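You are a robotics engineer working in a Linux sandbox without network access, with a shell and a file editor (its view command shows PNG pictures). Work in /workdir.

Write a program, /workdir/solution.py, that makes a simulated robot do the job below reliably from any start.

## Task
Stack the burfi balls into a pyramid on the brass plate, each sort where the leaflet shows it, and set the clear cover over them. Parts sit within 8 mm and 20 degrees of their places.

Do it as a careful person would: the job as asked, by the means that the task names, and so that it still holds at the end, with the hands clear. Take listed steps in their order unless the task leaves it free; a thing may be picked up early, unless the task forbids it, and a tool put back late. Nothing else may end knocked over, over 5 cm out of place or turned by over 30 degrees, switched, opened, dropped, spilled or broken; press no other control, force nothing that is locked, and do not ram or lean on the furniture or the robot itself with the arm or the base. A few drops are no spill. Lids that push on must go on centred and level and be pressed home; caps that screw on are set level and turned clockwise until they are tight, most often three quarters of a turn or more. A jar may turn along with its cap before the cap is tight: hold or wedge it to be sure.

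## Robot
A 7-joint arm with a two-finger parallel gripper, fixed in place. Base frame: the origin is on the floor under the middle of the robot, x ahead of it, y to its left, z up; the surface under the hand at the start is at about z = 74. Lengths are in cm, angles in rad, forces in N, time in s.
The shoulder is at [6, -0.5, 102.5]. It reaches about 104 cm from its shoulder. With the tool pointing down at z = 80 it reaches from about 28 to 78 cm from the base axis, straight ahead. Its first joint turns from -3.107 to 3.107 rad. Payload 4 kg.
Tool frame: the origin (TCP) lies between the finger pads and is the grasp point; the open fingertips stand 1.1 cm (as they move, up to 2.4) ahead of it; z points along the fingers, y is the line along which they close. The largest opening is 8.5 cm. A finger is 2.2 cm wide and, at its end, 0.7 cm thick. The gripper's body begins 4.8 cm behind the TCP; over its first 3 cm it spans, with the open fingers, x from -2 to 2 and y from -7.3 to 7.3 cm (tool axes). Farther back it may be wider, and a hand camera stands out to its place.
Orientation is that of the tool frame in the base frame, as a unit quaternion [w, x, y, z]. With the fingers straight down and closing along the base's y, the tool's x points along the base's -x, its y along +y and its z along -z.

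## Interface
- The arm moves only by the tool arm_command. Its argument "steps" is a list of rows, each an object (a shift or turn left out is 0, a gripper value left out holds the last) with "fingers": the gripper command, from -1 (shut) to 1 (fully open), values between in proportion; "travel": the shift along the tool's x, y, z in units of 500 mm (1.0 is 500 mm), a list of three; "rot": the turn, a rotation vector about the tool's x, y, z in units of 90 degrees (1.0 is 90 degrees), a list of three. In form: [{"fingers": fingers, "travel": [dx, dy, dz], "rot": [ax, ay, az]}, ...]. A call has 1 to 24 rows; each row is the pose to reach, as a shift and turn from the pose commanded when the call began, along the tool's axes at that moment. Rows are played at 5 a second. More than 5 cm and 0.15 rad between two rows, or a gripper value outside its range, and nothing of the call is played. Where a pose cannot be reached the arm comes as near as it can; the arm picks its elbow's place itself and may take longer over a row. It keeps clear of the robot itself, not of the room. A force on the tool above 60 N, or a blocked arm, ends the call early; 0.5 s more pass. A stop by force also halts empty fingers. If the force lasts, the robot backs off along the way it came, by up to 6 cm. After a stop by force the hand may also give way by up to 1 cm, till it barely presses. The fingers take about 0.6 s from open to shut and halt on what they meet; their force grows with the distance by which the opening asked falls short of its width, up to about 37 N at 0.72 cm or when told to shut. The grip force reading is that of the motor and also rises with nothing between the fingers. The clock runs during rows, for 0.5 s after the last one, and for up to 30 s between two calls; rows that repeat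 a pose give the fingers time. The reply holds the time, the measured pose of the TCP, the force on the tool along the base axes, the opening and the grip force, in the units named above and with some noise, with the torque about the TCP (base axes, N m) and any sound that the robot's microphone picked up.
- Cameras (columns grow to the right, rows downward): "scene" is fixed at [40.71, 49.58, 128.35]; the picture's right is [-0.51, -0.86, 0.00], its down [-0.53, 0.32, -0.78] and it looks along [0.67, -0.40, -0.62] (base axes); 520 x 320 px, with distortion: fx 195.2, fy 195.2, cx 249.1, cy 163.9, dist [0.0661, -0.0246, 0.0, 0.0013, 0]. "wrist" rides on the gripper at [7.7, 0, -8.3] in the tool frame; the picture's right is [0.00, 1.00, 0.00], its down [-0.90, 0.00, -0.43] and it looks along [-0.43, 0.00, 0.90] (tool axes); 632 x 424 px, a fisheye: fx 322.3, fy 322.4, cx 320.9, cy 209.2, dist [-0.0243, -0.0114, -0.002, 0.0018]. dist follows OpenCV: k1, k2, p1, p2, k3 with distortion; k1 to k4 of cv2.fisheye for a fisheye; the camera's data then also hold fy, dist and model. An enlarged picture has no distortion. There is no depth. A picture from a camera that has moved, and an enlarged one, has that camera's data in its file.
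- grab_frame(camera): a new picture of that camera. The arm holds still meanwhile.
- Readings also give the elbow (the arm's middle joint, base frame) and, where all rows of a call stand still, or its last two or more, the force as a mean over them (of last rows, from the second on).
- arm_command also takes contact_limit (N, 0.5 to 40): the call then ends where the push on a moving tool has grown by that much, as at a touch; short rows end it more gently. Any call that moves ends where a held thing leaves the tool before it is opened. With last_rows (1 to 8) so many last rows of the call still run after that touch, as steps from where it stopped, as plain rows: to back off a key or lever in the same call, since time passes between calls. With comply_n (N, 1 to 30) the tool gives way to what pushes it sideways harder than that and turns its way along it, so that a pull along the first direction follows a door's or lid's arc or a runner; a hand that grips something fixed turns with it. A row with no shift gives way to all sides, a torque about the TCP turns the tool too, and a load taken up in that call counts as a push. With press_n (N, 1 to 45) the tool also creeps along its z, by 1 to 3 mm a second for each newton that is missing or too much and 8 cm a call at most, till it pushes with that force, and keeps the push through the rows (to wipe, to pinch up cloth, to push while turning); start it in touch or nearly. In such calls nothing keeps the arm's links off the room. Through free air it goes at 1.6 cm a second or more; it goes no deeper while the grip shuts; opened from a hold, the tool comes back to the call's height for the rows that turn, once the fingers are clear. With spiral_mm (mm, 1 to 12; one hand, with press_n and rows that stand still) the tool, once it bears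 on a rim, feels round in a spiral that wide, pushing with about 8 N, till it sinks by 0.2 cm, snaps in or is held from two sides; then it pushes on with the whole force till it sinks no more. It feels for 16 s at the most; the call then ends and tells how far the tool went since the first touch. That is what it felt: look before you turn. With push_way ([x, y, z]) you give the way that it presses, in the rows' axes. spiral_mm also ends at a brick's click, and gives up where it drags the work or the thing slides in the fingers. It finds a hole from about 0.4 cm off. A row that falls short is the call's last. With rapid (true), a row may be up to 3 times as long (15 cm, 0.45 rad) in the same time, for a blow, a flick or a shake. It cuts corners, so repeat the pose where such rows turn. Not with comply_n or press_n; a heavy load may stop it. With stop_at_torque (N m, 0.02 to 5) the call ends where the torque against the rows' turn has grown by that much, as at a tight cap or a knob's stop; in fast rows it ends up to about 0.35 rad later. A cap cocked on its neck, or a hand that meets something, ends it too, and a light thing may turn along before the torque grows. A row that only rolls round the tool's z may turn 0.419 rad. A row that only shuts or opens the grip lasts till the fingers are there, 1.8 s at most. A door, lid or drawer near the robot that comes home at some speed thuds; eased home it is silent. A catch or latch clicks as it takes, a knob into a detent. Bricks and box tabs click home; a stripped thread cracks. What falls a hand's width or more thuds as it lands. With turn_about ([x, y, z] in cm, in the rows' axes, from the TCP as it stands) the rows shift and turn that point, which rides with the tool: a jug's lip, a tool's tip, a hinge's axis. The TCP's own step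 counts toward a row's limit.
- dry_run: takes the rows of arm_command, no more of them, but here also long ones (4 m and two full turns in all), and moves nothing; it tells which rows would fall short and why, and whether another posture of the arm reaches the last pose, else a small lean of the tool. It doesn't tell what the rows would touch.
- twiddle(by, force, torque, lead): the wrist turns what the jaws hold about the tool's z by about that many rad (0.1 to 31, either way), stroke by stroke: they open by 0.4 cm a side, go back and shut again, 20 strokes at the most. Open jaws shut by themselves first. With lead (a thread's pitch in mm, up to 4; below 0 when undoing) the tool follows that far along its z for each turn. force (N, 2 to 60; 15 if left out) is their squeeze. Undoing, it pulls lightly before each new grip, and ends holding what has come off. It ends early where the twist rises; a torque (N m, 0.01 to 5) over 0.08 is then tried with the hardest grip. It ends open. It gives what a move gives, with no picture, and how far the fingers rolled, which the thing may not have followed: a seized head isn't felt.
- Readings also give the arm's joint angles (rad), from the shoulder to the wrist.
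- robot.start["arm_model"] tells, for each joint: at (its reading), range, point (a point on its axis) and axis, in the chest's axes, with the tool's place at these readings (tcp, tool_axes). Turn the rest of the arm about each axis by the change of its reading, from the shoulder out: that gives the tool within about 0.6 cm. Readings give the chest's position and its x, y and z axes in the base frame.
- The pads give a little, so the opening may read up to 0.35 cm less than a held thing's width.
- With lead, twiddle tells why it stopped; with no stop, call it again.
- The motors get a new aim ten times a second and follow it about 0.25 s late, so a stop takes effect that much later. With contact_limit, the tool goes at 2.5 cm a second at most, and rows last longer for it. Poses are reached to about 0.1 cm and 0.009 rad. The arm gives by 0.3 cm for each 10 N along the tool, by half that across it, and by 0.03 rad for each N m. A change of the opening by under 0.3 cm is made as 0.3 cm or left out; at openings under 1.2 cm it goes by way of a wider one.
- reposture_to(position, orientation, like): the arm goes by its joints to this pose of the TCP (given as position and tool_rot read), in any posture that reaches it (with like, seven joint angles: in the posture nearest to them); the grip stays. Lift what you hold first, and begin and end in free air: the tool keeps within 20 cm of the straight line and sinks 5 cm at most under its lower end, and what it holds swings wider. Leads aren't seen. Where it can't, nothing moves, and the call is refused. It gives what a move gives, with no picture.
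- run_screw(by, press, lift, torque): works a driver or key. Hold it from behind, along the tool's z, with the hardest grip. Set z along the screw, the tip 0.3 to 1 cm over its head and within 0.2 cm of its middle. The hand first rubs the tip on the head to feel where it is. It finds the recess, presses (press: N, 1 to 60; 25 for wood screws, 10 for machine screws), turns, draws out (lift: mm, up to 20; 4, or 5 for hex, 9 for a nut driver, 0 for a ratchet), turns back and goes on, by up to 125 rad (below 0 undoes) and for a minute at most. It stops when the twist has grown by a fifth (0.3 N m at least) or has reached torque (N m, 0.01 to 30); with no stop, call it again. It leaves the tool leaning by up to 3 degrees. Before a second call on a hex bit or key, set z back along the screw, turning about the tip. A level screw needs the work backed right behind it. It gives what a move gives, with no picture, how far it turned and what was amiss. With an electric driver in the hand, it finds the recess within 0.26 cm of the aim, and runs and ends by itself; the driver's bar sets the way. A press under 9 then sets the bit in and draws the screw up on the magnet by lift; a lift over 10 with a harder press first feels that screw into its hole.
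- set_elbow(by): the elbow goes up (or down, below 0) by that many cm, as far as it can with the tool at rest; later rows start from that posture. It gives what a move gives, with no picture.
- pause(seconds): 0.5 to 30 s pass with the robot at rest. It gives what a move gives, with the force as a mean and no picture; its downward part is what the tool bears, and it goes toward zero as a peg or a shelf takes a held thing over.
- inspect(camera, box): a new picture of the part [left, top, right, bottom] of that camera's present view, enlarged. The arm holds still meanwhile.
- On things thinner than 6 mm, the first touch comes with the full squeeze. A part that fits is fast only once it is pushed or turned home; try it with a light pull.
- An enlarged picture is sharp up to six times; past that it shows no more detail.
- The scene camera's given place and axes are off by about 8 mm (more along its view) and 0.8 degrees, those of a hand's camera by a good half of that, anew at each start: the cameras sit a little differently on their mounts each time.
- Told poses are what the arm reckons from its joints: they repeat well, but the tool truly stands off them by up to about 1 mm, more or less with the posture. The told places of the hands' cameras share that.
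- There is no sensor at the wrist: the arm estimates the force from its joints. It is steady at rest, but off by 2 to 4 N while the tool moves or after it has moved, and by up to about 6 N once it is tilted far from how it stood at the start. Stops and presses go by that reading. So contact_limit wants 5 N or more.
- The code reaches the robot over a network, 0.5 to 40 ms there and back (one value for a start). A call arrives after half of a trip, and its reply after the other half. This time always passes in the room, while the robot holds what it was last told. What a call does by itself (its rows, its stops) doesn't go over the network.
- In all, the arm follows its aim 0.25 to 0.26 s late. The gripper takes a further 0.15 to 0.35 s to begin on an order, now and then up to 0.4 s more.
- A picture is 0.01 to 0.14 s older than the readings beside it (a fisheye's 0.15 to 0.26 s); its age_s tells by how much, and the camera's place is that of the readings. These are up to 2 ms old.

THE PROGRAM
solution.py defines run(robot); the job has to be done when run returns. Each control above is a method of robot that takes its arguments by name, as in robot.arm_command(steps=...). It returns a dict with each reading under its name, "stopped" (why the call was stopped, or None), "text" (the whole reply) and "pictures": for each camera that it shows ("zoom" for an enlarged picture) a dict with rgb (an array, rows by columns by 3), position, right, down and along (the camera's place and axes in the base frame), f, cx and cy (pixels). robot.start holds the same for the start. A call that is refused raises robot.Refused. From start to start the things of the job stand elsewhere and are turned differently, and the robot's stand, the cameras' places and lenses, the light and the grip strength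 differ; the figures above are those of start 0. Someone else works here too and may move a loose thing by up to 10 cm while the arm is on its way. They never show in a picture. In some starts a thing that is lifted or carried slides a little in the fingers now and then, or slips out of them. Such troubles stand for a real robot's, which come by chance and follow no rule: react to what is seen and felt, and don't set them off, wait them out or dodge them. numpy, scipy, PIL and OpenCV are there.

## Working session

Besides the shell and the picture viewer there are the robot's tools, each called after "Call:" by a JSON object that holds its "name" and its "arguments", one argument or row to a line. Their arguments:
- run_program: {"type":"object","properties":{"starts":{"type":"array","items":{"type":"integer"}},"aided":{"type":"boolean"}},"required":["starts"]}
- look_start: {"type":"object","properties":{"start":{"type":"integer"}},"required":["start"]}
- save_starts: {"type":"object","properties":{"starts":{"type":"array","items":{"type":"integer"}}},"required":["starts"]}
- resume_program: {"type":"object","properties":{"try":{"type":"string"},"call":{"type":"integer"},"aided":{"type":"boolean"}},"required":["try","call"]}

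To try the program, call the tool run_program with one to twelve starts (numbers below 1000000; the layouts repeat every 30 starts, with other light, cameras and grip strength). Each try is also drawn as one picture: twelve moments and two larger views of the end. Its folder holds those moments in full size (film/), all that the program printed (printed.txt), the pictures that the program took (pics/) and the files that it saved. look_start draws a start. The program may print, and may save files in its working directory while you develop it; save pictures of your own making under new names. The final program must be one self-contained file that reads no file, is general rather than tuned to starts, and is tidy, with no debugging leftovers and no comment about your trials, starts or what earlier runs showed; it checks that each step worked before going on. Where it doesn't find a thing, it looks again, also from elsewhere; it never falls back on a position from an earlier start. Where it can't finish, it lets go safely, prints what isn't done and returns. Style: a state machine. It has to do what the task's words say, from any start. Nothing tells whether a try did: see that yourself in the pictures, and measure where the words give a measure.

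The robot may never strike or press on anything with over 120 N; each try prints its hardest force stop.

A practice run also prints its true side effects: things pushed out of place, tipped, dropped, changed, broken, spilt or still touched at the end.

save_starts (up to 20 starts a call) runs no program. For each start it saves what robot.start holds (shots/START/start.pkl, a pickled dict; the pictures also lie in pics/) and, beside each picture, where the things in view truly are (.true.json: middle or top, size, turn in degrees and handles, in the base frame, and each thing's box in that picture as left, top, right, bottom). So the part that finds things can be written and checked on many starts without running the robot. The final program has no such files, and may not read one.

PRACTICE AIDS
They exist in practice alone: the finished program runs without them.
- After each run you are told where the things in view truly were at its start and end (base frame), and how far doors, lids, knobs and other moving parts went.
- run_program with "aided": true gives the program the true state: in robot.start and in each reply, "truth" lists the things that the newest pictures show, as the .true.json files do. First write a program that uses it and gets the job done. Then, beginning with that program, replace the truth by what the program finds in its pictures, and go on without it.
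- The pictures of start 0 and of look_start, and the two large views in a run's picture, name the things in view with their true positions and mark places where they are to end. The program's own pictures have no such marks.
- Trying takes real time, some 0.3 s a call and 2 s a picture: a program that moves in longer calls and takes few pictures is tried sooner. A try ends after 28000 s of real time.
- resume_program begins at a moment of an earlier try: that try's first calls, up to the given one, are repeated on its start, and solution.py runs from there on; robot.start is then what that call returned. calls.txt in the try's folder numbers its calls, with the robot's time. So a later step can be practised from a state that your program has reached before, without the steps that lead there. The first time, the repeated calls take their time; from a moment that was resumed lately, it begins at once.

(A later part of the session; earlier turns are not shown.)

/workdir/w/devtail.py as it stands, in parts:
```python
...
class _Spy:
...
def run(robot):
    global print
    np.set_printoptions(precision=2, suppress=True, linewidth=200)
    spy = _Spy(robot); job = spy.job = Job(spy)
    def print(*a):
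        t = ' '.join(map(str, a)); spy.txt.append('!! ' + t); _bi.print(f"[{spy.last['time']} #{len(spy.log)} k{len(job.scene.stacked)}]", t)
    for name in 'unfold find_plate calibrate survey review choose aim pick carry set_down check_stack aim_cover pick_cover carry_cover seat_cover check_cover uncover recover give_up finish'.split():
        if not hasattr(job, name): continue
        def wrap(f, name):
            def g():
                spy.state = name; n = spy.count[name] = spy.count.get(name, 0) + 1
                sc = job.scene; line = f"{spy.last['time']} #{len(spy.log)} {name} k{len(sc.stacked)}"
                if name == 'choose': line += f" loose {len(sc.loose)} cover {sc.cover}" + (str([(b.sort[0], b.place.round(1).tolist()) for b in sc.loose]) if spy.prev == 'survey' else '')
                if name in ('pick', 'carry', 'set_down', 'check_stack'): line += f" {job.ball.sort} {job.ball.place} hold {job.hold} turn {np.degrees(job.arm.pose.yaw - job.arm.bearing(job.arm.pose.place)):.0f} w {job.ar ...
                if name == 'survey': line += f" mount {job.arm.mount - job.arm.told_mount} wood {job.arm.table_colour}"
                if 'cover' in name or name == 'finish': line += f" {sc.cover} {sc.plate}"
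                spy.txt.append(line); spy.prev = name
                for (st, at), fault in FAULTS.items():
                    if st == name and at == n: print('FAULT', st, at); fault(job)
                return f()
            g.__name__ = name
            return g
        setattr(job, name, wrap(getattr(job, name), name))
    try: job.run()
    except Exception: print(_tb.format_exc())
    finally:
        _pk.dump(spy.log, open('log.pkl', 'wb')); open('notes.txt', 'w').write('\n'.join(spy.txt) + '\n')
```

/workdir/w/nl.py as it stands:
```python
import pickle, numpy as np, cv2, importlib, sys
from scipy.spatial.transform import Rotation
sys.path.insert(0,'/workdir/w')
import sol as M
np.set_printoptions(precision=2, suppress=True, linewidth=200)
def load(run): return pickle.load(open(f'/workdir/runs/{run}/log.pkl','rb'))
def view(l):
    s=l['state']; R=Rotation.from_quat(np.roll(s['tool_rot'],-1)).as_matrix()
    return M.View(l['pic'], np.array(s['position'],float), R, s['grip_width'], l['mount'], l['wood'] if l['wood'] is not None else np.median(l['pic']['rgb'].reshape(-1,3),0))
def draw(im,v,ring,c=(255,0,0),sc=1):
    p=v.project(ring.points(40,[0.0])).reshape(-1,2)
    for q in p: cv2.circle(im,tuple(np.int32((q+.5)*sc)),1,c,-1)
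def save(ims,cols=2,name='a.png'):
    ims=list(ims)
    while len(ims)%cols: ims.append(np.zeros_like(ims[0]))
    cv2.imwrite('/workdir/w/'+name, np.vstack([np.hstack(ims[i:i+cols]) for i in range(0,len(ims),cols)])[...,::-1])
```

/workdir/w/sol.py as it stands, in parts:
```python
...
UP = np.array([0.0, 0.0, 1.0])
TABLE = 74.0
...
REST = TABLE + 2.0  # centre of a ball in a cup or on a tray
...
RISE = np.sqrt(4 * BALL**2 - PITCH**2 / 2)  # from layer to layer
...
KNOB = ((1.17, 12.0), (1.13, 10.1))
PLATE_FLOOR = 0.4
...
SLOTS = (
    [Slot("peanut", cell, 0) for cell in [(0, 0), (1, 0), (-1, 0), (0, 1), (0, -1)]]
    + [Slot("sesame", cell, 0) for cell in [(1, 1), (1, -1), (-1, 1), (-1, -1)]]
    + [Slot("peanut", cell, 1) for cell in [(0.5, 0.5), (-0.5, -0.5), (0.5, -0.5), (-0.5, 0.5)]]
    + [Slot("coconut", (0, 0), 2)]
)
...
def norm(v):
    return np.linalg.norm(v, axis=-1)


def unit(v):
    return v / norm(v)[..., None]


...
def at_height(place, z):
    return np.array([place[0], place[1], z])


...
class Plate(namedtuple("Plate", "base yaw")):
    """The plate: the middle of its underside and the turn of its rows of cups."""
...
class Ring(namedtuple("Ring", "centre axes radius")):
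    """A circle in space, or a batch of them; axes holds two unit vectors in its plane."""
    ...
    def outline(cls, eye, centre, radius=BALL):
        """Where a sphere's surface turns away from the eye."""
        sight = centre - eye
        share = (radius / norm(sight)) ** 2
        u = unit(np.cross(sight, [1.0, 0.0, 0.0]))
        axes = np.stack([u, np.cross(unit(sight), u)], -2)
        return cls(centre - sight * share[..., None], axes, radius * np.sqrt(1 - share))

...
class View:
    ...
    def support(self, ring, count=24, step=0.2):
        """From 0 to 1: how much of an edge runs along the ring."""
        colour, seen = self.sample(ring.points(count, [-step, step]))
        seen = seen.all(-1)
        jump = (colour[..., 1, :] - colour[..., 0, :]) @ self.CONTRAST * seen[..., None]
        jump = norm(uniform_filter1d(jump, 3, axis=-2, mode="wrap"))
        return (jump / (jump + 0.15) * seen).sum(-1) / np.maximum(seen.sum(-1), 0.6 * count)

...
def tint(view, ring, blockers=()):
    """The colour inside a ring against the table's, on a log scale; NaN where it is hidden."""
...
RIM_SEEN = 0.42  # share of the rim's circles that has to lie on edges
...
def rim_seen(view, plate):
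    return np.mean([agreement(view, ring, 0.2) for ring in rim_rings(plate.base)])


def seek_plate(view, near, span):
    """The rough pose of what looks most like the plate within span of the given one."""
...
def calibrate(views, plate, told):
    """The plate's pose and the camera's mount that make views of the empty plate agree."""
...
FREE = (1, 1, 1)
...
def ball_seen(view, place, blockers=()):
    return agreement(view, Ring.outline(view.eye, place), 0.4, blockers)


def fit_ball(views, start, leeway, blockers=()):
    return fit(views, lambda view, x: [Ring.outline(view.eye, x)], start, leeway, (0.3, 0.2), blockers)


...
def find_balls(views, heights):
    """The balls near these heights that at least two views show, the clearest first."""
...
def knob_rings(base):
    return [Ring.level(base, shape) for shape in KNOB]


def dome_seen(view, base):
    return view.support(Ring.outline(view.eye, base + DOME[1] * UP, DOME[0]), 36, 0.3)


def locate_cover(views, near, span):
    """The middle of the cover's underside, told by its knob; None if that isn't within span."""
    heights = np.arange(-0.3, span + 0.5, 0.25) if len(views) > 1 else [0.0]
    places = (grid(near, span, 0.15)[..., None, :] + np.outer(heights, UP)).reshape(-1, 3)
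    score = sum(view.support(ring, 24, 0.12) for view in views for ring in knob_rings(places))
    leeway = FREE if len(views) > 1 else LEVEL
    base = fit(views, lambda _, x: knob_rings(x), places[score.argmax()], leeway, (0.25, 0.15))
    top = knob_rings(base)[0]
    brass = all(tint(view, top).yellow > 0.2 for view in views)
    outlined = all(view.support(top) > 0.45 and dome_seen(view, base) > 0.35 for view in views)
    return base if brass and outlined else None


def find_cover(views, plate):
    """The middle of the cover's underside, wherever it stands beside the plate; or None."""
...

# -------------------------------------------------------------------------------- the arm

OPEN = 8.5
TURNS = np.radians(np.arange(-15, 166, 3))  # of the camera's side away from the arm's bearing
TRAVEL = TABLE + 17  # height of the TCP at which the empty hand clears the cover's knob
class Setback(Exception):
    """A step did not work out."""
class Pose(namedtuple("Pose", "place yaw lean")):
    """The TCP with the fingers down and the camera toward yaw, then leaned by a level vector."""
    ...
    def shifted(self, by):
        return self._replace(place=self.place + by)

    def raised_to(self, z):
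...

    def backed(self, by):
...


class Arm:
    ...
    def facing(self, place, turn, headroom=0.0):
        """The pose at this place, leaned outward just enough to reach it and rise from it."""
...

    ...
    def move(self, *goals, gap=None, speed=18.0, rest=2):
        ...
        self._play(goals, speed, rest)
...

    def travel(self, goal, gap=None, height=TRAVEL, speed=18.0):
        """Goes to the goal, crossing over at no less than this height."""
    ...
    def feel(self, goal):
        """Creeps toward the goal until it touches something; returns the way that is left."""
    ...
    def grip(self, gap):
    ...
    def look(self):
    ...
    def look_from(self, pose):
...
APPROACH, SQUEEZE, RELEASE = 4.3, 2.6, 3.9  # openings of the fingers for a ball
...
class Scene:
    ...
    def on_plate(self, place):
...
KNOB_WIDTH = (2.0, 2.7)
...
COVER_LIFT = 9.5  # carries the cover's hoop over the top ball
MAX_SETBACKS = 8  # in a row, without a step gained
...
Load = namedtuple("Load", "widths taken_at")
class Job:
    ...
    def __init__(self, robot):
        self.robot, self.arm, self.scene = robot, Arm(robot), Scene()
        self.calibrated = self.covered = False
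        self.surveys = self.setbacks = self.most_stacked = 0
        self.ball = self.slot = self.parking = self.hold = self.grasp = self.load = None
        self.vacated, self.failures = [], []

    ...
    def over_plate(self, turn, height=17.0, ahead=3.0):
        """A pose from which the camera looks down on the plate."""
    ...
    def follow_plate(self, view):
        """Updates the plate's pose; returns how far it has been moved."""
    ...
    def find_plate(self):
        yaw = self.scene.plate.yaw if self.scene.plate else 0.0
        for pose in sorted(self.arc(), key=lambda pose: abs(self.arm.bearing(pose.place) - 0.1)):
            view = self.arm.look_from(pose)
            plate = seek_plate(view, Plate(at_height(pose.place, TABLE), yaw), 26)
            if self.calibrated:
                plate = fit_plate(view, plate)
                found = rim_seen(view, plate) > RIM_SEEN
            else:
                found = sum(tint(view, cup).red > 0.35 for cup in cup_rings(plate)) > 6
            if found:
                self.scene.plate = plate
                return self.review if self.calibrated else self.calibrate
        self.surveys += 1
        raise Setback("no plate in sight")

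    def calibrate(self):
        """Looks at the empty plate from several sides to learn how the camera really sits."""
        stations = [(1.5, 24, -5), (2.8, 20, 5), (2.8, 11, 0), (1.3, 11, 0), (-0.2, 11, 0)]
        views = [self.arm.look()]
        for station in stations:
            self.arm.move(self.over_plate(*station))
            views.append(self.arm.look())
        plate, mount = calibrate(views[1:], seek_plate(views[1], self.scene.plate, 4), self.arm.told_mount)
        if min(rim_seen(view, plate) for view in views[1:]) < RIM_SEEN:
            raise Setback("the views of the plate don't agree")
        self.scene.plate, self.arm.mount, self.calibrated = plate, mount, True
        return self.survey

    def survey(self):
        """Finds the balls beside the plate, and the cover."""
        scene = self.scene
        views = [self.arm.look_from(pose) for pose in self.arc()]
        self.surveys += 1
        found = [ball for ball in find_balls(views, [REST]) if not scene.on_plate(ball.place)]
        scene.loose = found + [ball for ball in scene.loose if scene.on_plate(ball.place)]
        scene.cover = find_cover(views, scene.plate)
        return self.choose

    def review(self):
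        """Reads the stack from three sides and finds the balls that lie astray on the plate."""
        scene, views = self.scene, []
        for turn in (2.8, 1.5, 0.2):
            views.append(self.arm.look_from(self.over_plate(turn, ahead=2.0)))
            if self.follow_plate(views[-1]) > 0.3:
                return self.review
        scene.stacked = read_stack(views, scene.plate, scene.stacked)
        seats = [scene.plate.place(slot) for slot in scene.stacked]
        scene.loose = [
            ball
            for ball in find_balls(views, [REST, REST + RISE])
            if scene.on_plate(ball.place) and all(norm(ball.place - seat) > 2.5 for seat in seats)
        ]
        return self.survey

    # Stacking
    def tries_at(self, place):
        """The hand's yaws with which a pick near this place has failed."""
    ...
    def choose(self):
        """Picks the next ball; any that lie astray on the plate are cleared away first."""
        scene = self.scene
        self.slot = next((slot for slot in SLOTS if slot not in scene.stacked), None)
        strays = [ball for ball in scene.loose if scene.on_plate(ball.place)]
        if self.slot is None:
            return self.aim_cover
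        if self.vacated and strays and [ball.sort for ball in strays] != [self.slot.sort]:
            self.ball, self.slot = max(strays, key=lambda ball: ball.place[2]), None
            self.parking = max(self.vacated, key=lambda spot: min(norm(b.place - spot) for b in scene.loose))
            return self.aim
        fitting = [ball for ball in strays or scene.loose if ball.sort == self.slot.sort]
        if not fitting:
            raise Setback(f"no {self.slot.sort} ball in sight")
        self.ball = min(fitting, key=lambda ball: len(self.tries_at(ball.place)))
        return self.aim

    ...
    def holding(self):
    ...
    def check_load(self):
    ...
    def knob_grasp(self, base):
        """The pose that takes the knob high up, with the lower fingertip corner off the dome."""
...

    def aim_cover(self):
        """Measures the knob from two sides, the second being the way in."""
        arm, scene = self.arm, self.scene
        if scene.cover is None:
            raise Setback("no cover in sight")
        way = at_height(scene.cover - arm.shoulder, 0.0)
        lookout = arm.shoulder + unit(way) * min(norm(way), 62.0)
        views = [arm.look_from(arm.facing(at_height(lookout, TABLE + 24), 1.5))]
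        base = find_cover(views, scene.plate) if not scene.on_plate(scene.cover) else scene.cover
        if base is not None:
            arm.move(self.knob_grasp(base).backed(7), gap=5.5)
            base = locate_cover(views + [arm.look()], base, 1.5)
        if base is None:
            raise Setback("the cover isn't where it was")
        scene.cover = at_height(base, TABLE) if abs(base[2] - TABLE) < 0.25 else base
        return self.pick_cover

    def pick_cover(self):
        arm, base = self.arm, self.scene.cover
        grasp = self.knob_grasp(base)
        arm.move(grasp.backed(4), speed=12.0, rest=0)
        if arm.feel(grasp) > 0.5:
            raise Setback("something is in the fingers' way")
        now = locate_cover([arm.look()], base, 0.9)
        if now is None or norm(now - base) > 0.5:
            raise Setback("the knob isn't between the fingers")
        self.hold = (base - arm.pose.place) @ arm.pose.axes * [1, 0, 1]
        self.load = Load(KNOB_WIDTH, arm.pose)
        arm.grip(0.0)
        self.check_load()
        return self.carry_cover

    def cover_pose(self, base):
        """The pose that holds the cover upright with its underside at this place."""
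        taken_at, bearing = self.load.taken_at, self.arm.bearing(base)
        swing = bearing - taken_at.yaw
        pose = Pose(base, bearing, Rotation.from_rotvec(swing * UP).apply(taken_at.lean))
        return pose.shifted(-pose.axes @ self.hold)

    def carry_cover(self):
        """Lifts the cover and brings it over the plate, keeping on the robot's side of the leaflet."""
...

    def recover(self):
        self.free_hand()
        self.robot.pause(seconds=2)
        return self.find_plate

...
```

View /workdir/w/a.png

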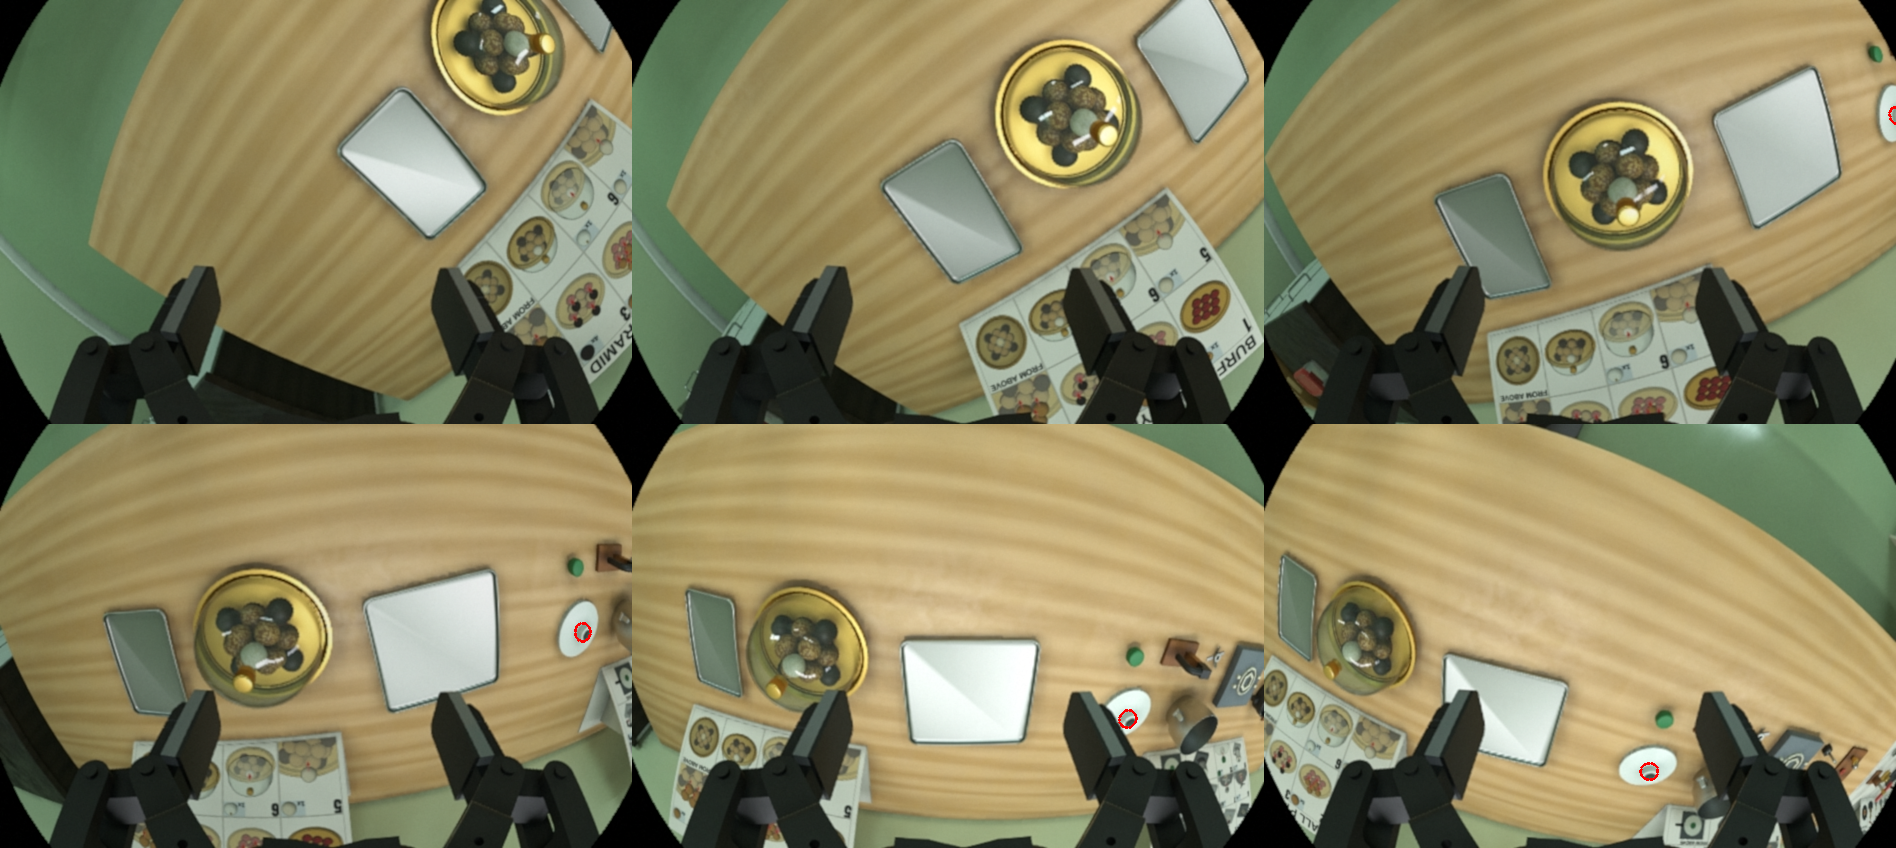

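View /workdir/runs/009_start30/film.png

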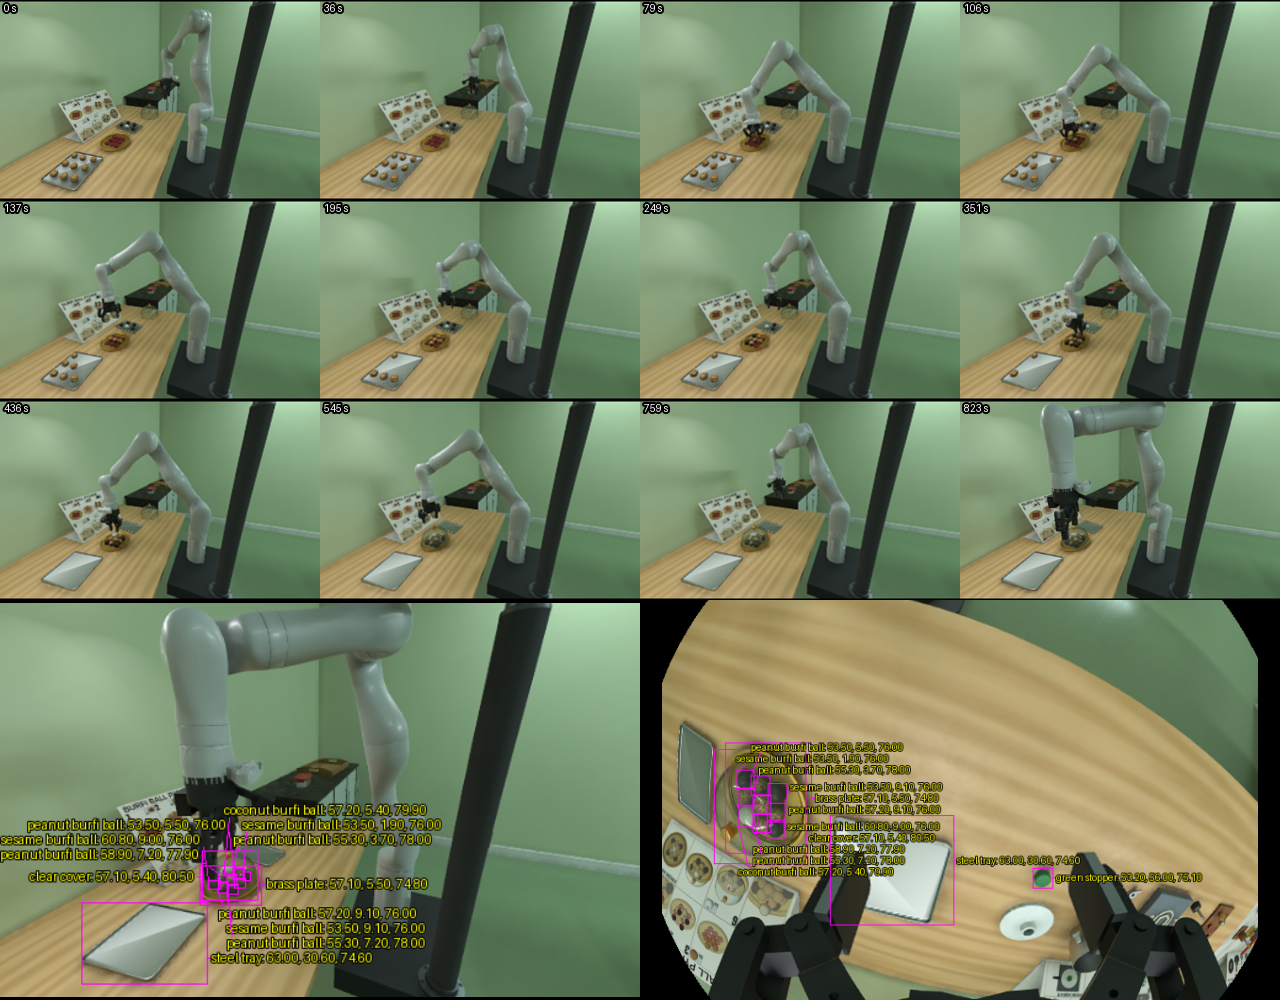

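```bash
cd /workdir/w; cp sol.py sol_v1.py; python - <<'EOF'
s=open('sol.py').read()
def rep(a,b):
    global s
    assert s.count(a)==1,(s.count(a),a)
    s=s.replace(a,b)
rep('''    top = knob_rings(base)[0]
    brass = all(tint(view, top).yellow > 0.2 for view in views)
    outlined = all(view.support(top) > 0.45 and dome_seen(view, base) > 0.35 for view in views)
    return base if brass and outlined else None
''','''    return base if all(knob_seen(view, base) and dome_seen(view, base) > 0.35 for view in views) else None
''')
rep('''def dome_seen(view, base):''','''def knob_seen(view, base):
    """Whether the knob's top is outlined, and coloured like brass or washed out by its glare."""
    top = knob_rings(base)[0]
    colour = tint(view, top)
    return view.support(top) > 0.45 and (colour.yellow > 0.2 or colour.light > 0.15)


def dome_seen(view, base):''')
rep('''                return self.review if self.calibrated else self.calibrate''','''                return self.survey if self.calibrated else self.calibrate''')
rep('''        stations = [(1.5, 24, -5), (2.8, 20, 5), (2.8, 11, 0), (1.3, 11, 0), (-0.2, 11, 0)]
        views = [self.arm.look()]
        for station in stations:
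            self.arm.move(self.over_plate(*station))
            views.append(self.arm.look())
        plate, mount = calibrate(views[1:], seek_plate(views[1], self.scene.plate, 4), self.arm.told_mount)
        if min(rim_seen(view, plate) for view in views[1:]) < RIM_SEEN:''','''        views = []
        for station in [(1.5, 24, -5), (2.8, 20, 5), (2.8, 11, 0), (1.3, 11, 0), (-0.2, 11, 0)]:
            self.arm.move(self.over_plate(*station))
            views.append(self.arm.look())
        plate, mount = calibrate(views, seek_plate(views[0], self.scene.plate, 4), self.arm.told_mount)
        if min(rim_seen(view, plate) for view in views) < RIM_SEEN:''')
rep('''        """Finds the balls beside the plate, and the cover."""''','''        """Finds the balls and the cover beside the plate."""''')
rep('''        found = [ball for ball in find_balls(views, [REST]) if not scene.on_plate(ball.place)]
        scene.loose = found + [ball for ball in scene.loose if scene.on_plate(ball.place)]
        scene.cover = find_cover(views, scene.plate)
        return self.choose
''','''        scene.loose = [ball for ball in find_balls(views, [REST]) if not scene.on_plate(ball.place)]
        scene.cover = find_cover(views, scene.plate)
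        may_be_covered = scene.cover is None and self.cover_spot is not None
        return self.check_cover if may_be_covered else self.review
''')
rep('''        scene.loose = [
            ball
            for ball in find_balls(views, [REST, REST + RISE])
            if scene.on_plate(ball.place) and all(norm(ball.place - seat) > 2.5 for seat in seats)
        ]
        return self.survey
''','''        scene.loose += [
            ball
            for ball in find_balls(views, [REST, REST + RISE])
            if scene.on_plate(ball.place) and all(norm(ball.place - seat) > 2.5 for seat in seats)
        ]
        return self.choose
''')
rep('''        self.ball = min(fitting, key=lambda ball: len(self.tries_at(ball.place)))
''','''        fitting.sort(key=lambda ball: norm(ball.place - scene.plate.base))
        self.ball = min(fitting, key=lambda ball: len(self.tries_at(ball.place)))
''')
rep('''        self.calibrated = self.covered = False
''','''        self.calibrated = self.covered = self.uncovering = False
''')
rep('''        self.ball = self.slot = self.parking = self.hold = self.grasp = self.load = None
''','''        self.ball = self.slot = self.parking = self.hold = self.grasp = self.load = self.cover_spot = None
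''')
rep('''        if self.slot is None:
            return self.aim_cover
''','''        if self.slot is None:
            self.uncovering = False
            return self.aim_cover
''')
a=s.index('    def aim_cover(self):'); b=s.index('    def recover(self):')
s=s[:a]+'''    def aim_cover(self):
        """Measures the knob from two sides, the second being the way in."""
        arm, scene = self.arm, self.scene
        if scene.cover is None:
            raise Setback("no cover in sight")
        way = at_height(scene.cover - arm.shoulder, 0.0)
        lookout = arm.shoulder + unit(way) * min(norm(way), 62.0)
        views = [arm.look_from(arm.facing(at_height(lookout, TABLE + 24), 1.5 + 0.4 * (self.setbacks % 3)))]
        base = None if scene.on_plate(scene.cover) else find_cover(views, scene.plate)
        base = scene.cover if base is None else base
        arm.move(self.knob_grasp(base).backed(7), gap=5.5)
        base = locate_cover(views + [arm.look()], base, 1.5)
        if base is None:
            raise Setback("the cover isn't where it was")
        scene.cover = at_height(base, TABLE) if abs(base[2] - TABLE) < 0.25 else base
        return self.pick_cover

    def pick_cover(self):
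        arm, base = self.arm, self.scene.cover
        grasp = self.knob_grasp(base)
        arm.move(grasp.backed(4), speed=12.0, rest=0)
        if arm.feel(grasp) > 0.5:
            raise Setback("something is in the fingers' way")
        now = locate_cover([arm.look()], base, 0.9)
        if now is None or norm(now - base) > 0.5:
            raise Setback("the knob isn't between the fingers")
        self.hold = (base - arm.pose.place) @ arm.pose.axes * [1, 0, 1]
        self.load = Load(KNOB_WIDTH, arm.pose)
        arm.grip(0.0)
        self.check_load()
        if self.cover_spot is None:
            self.cover_spot = base
        return self.park_cover if self.uncovering else self.carry_cover

    def cover_pose(self, base):
        """The pose that holds the cover upright with its underside at this place."""
        taken_at, bearing = self.load.taken_at, self.arm.bearing(base)
        swing = bearing - taken_at.yaw
        pose = Pose(base, bearing, Rotation.from_rotvec(swing * UP).apply(taken_at.lean))
        return pose.shifted(-pose.axes @ self.hold)

    def bring_cover(self, end):
        """Lifts the cover and brings it over this place, keeping on the robot's side of the leaflet."""
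        corners = [self.arm.pose.place + self.arm.pose.axes @ self.hold, end]
        if norm((corners[0] - end)[:2]) > 15:
            beside = max(corners, key=lambda corner: norm(corner - self.scene.plate.base))
            corners.insert(1, [min(corners[0][0], end[0]) - 3, beside[1]])
        self.arm.move(*[self.cover_pose(at_height(xy, TABLE + COVER_LIFT)) for xy in corners], speed=10.0)
        self.check_load()

    def lower_cover(self, base):
        """Lowers the cover by feel onto this place and lets it go."""
        arm, goal = self.arm, self.cover_pose(base - 0.1 * UP)
        arm.move(goal.raised_to(arm.pose.place[2]), rest=0)
        if arm.feel(goal) > 2.0:
            raise Setback("the cover doesn't go all the way down")
        arm.grip(5.5)
        self.load = None
        arm.move(arm.pose.backed(7), speed=8.0, rest=0)

    def carry_cover(self):
        self.bring_cover(self.scene.plate.base)
        return self.carry_cover if self.follow_plate(self.arm.look()) > 0.5 else self.seat_cover

    def seat_cover(self):
        self.lower_cover(self.scene.plate.base + PLATE_FLOOR * UP)
        return self.check_cover

    def park_cover(self):
        """Returns the cover to where it first stood, so that the stack can be mended."""
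        self.bring_cover(self.cover_spot)
        self.lower_cover(self.cover_spot)
        return self.survey

    def check_cover(self):
        """Looks from three sides whether the cover is seated and the top ball still lies under it."""
        scene, spin = self.scene, 0.3 * (self.setbacks % 3)
        views = [self.arm.look_from(self.over_plate(turn - spin, 24.0, -5.0)) for turn in (1.0, 1.9, 2.8)]
        self.follow_plate(views[-1])
        seat = scene.plate.base + PLATE_FLOOR * UP
        scene.cover = locate_cover(views, seat, 2.5)
        if scene.cover is None:
            raise Setback("the cover isn't seen on the plate")
        self.uncovering = not crowned(views, scene.plate, scene.cover)
        self.covered = norm(scene.cover - seat) < 0.5 and not self.uncovering
        if self.covered:
            return self.finish
        self.setbacks += 1
        return self.aim_cover if self.setbacks < MAX_SETBACKS else self.give_up

    # Setbacks and endings

    def free_hand(self):
        """Puts back what is held, lets go and rises clear."""
        arm = self.arm
        if self.holding() and self.load.widths == KNOB_WIDTH:
            self.park_cover()
        elif self.holding():
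            arm.travel(self.load.taken_at.shifted(3 * UP), speed=10.0)
            arm.feel(self.load.taken_at)
        self.load = None
        arm.grip(max(arm.gap, RELEASE))
        arm.move(arm.pose.raised_to(max(arm.pose.place[2], TRAVEL + 3)), speed=10.0)

'''+s[b:]
rep('''

# -------------------------------------------------------------------------------- the arm
''','''

def crowned(views, plate, cover):
    """Whether the top ball is seen in its place through the cover; all others bear it."""
    place, knob = plate.place(SLOTS[-1]), [cover + np.mean(KNOB, 0)[1] * UP]
    seated = fit_ball(views, place, FREE, knob)
    shares = [ball_seen(view, seated, knob) for view in views]
    return norm(seated - place) < 0.7 and np.median(shares) > 0.45


# -------------------------------------------------------------------------------- the arm
''')
open('sol.py','w').write(s)
d=open('devtail.py').read().replace('uncover recover','park_cover recover').replace("spy.prev == 'survey'","spy.prev == 'review'")
open('devtail.py','w').write(d)
EOF
cat > d3.py <<'EOF'
from nl import *
for run in ['009_start30','009_start47']:
    L=load(run); ls=[l for l in L if l['tag']=='check_cover']
    vs=[view(l) for l in ls]; plate=M.Plate(*ls[0]['plate']); seat=plate.base+0.4*M.UP
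    c=M.locate_cover(vs,seat,2.5); print(c, M.crowned(vs,plate,c))
    place, knob = plate.place(M.SLOTS[-1]), [c + np.mean(M.KNOB, 0)[1] * M.UP]
    seated=M.fit_ball(vs,place,M.FREE,knob); print(seated-place,[M.ball_seen(v,seated,knob) for v in vs],[M.tint(v,M.Ring.outline(v.eye,seated),knob) for v in vs])
EOF
python d3.py; cat sol.py devtail.py > ../solution.py; grep -n "the stack\|the cover doesn't" sol.py | head
```

```text
[57.09  5.34 74.39] True
[ 0.13  0.01 -0.11] [np.float64(1.0), np.float64(1.0), np.float64(0.9166666666666666)] [Tint(light=np.float32(0.22220965), red=np.float32(-0.18369636), yellow=np.float32(-0.22517343), mottle=np.float32(0.007874735), darkest=np.float32(-0.018765403)), Tint(light=np.float32(0.18471861), red=np.float32(-0.19439696), yellow=np.float32(-0.22275215), mottle=np.float32(0.012642576), darkest=np.float32(-0.12504475)), Tint(light=np.float32(0.0654212), red=np.float32(-0.23195484), yellow=np.float32(-0.19935319), mottle=np.float32(0.017684925), darkest=np.float32(-0.25924295))]
[55.92  3.03 74.38] True
[ 0.05 -0.01 -0.04] [np.float64(1.0), np.float64(1.0), np.float64(0.95)] [Tint(light=np.float32(0.18330604), red=np.float32(-0.17417169), yellow=np.float32(-0.19885814), mottle=np.float32(0.008960418), darkest=np.float32(-0.05306694)), Tint(light=np.float32(0.15621755), red=np.float32(-0.18399549), yellow=np.float32(-0.21092972), mottle=np.float32(0.023817498), darkest=np.float32(-0.17532355)), Tint(light=np.float32(0.03394889), red=np.float32(-0.2454496), yellow=np.float32(-0.21908313), mottle=np.float32(0.025261255), darkest=np.float32(-0.3104446))]
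391:    """The slots that are rightly filled, of those that the stacked balls could bear."""
794:        """Reads the stack from three sides and finds the balls that lie astray on the plate."""
948:            raise Setback("the stack doesn't look as it should")
1016:            raise Setback("the cover doesn't go all the way down")
1030:        """Returns the cover to where it first stood, so that the stack can be mended."""
```

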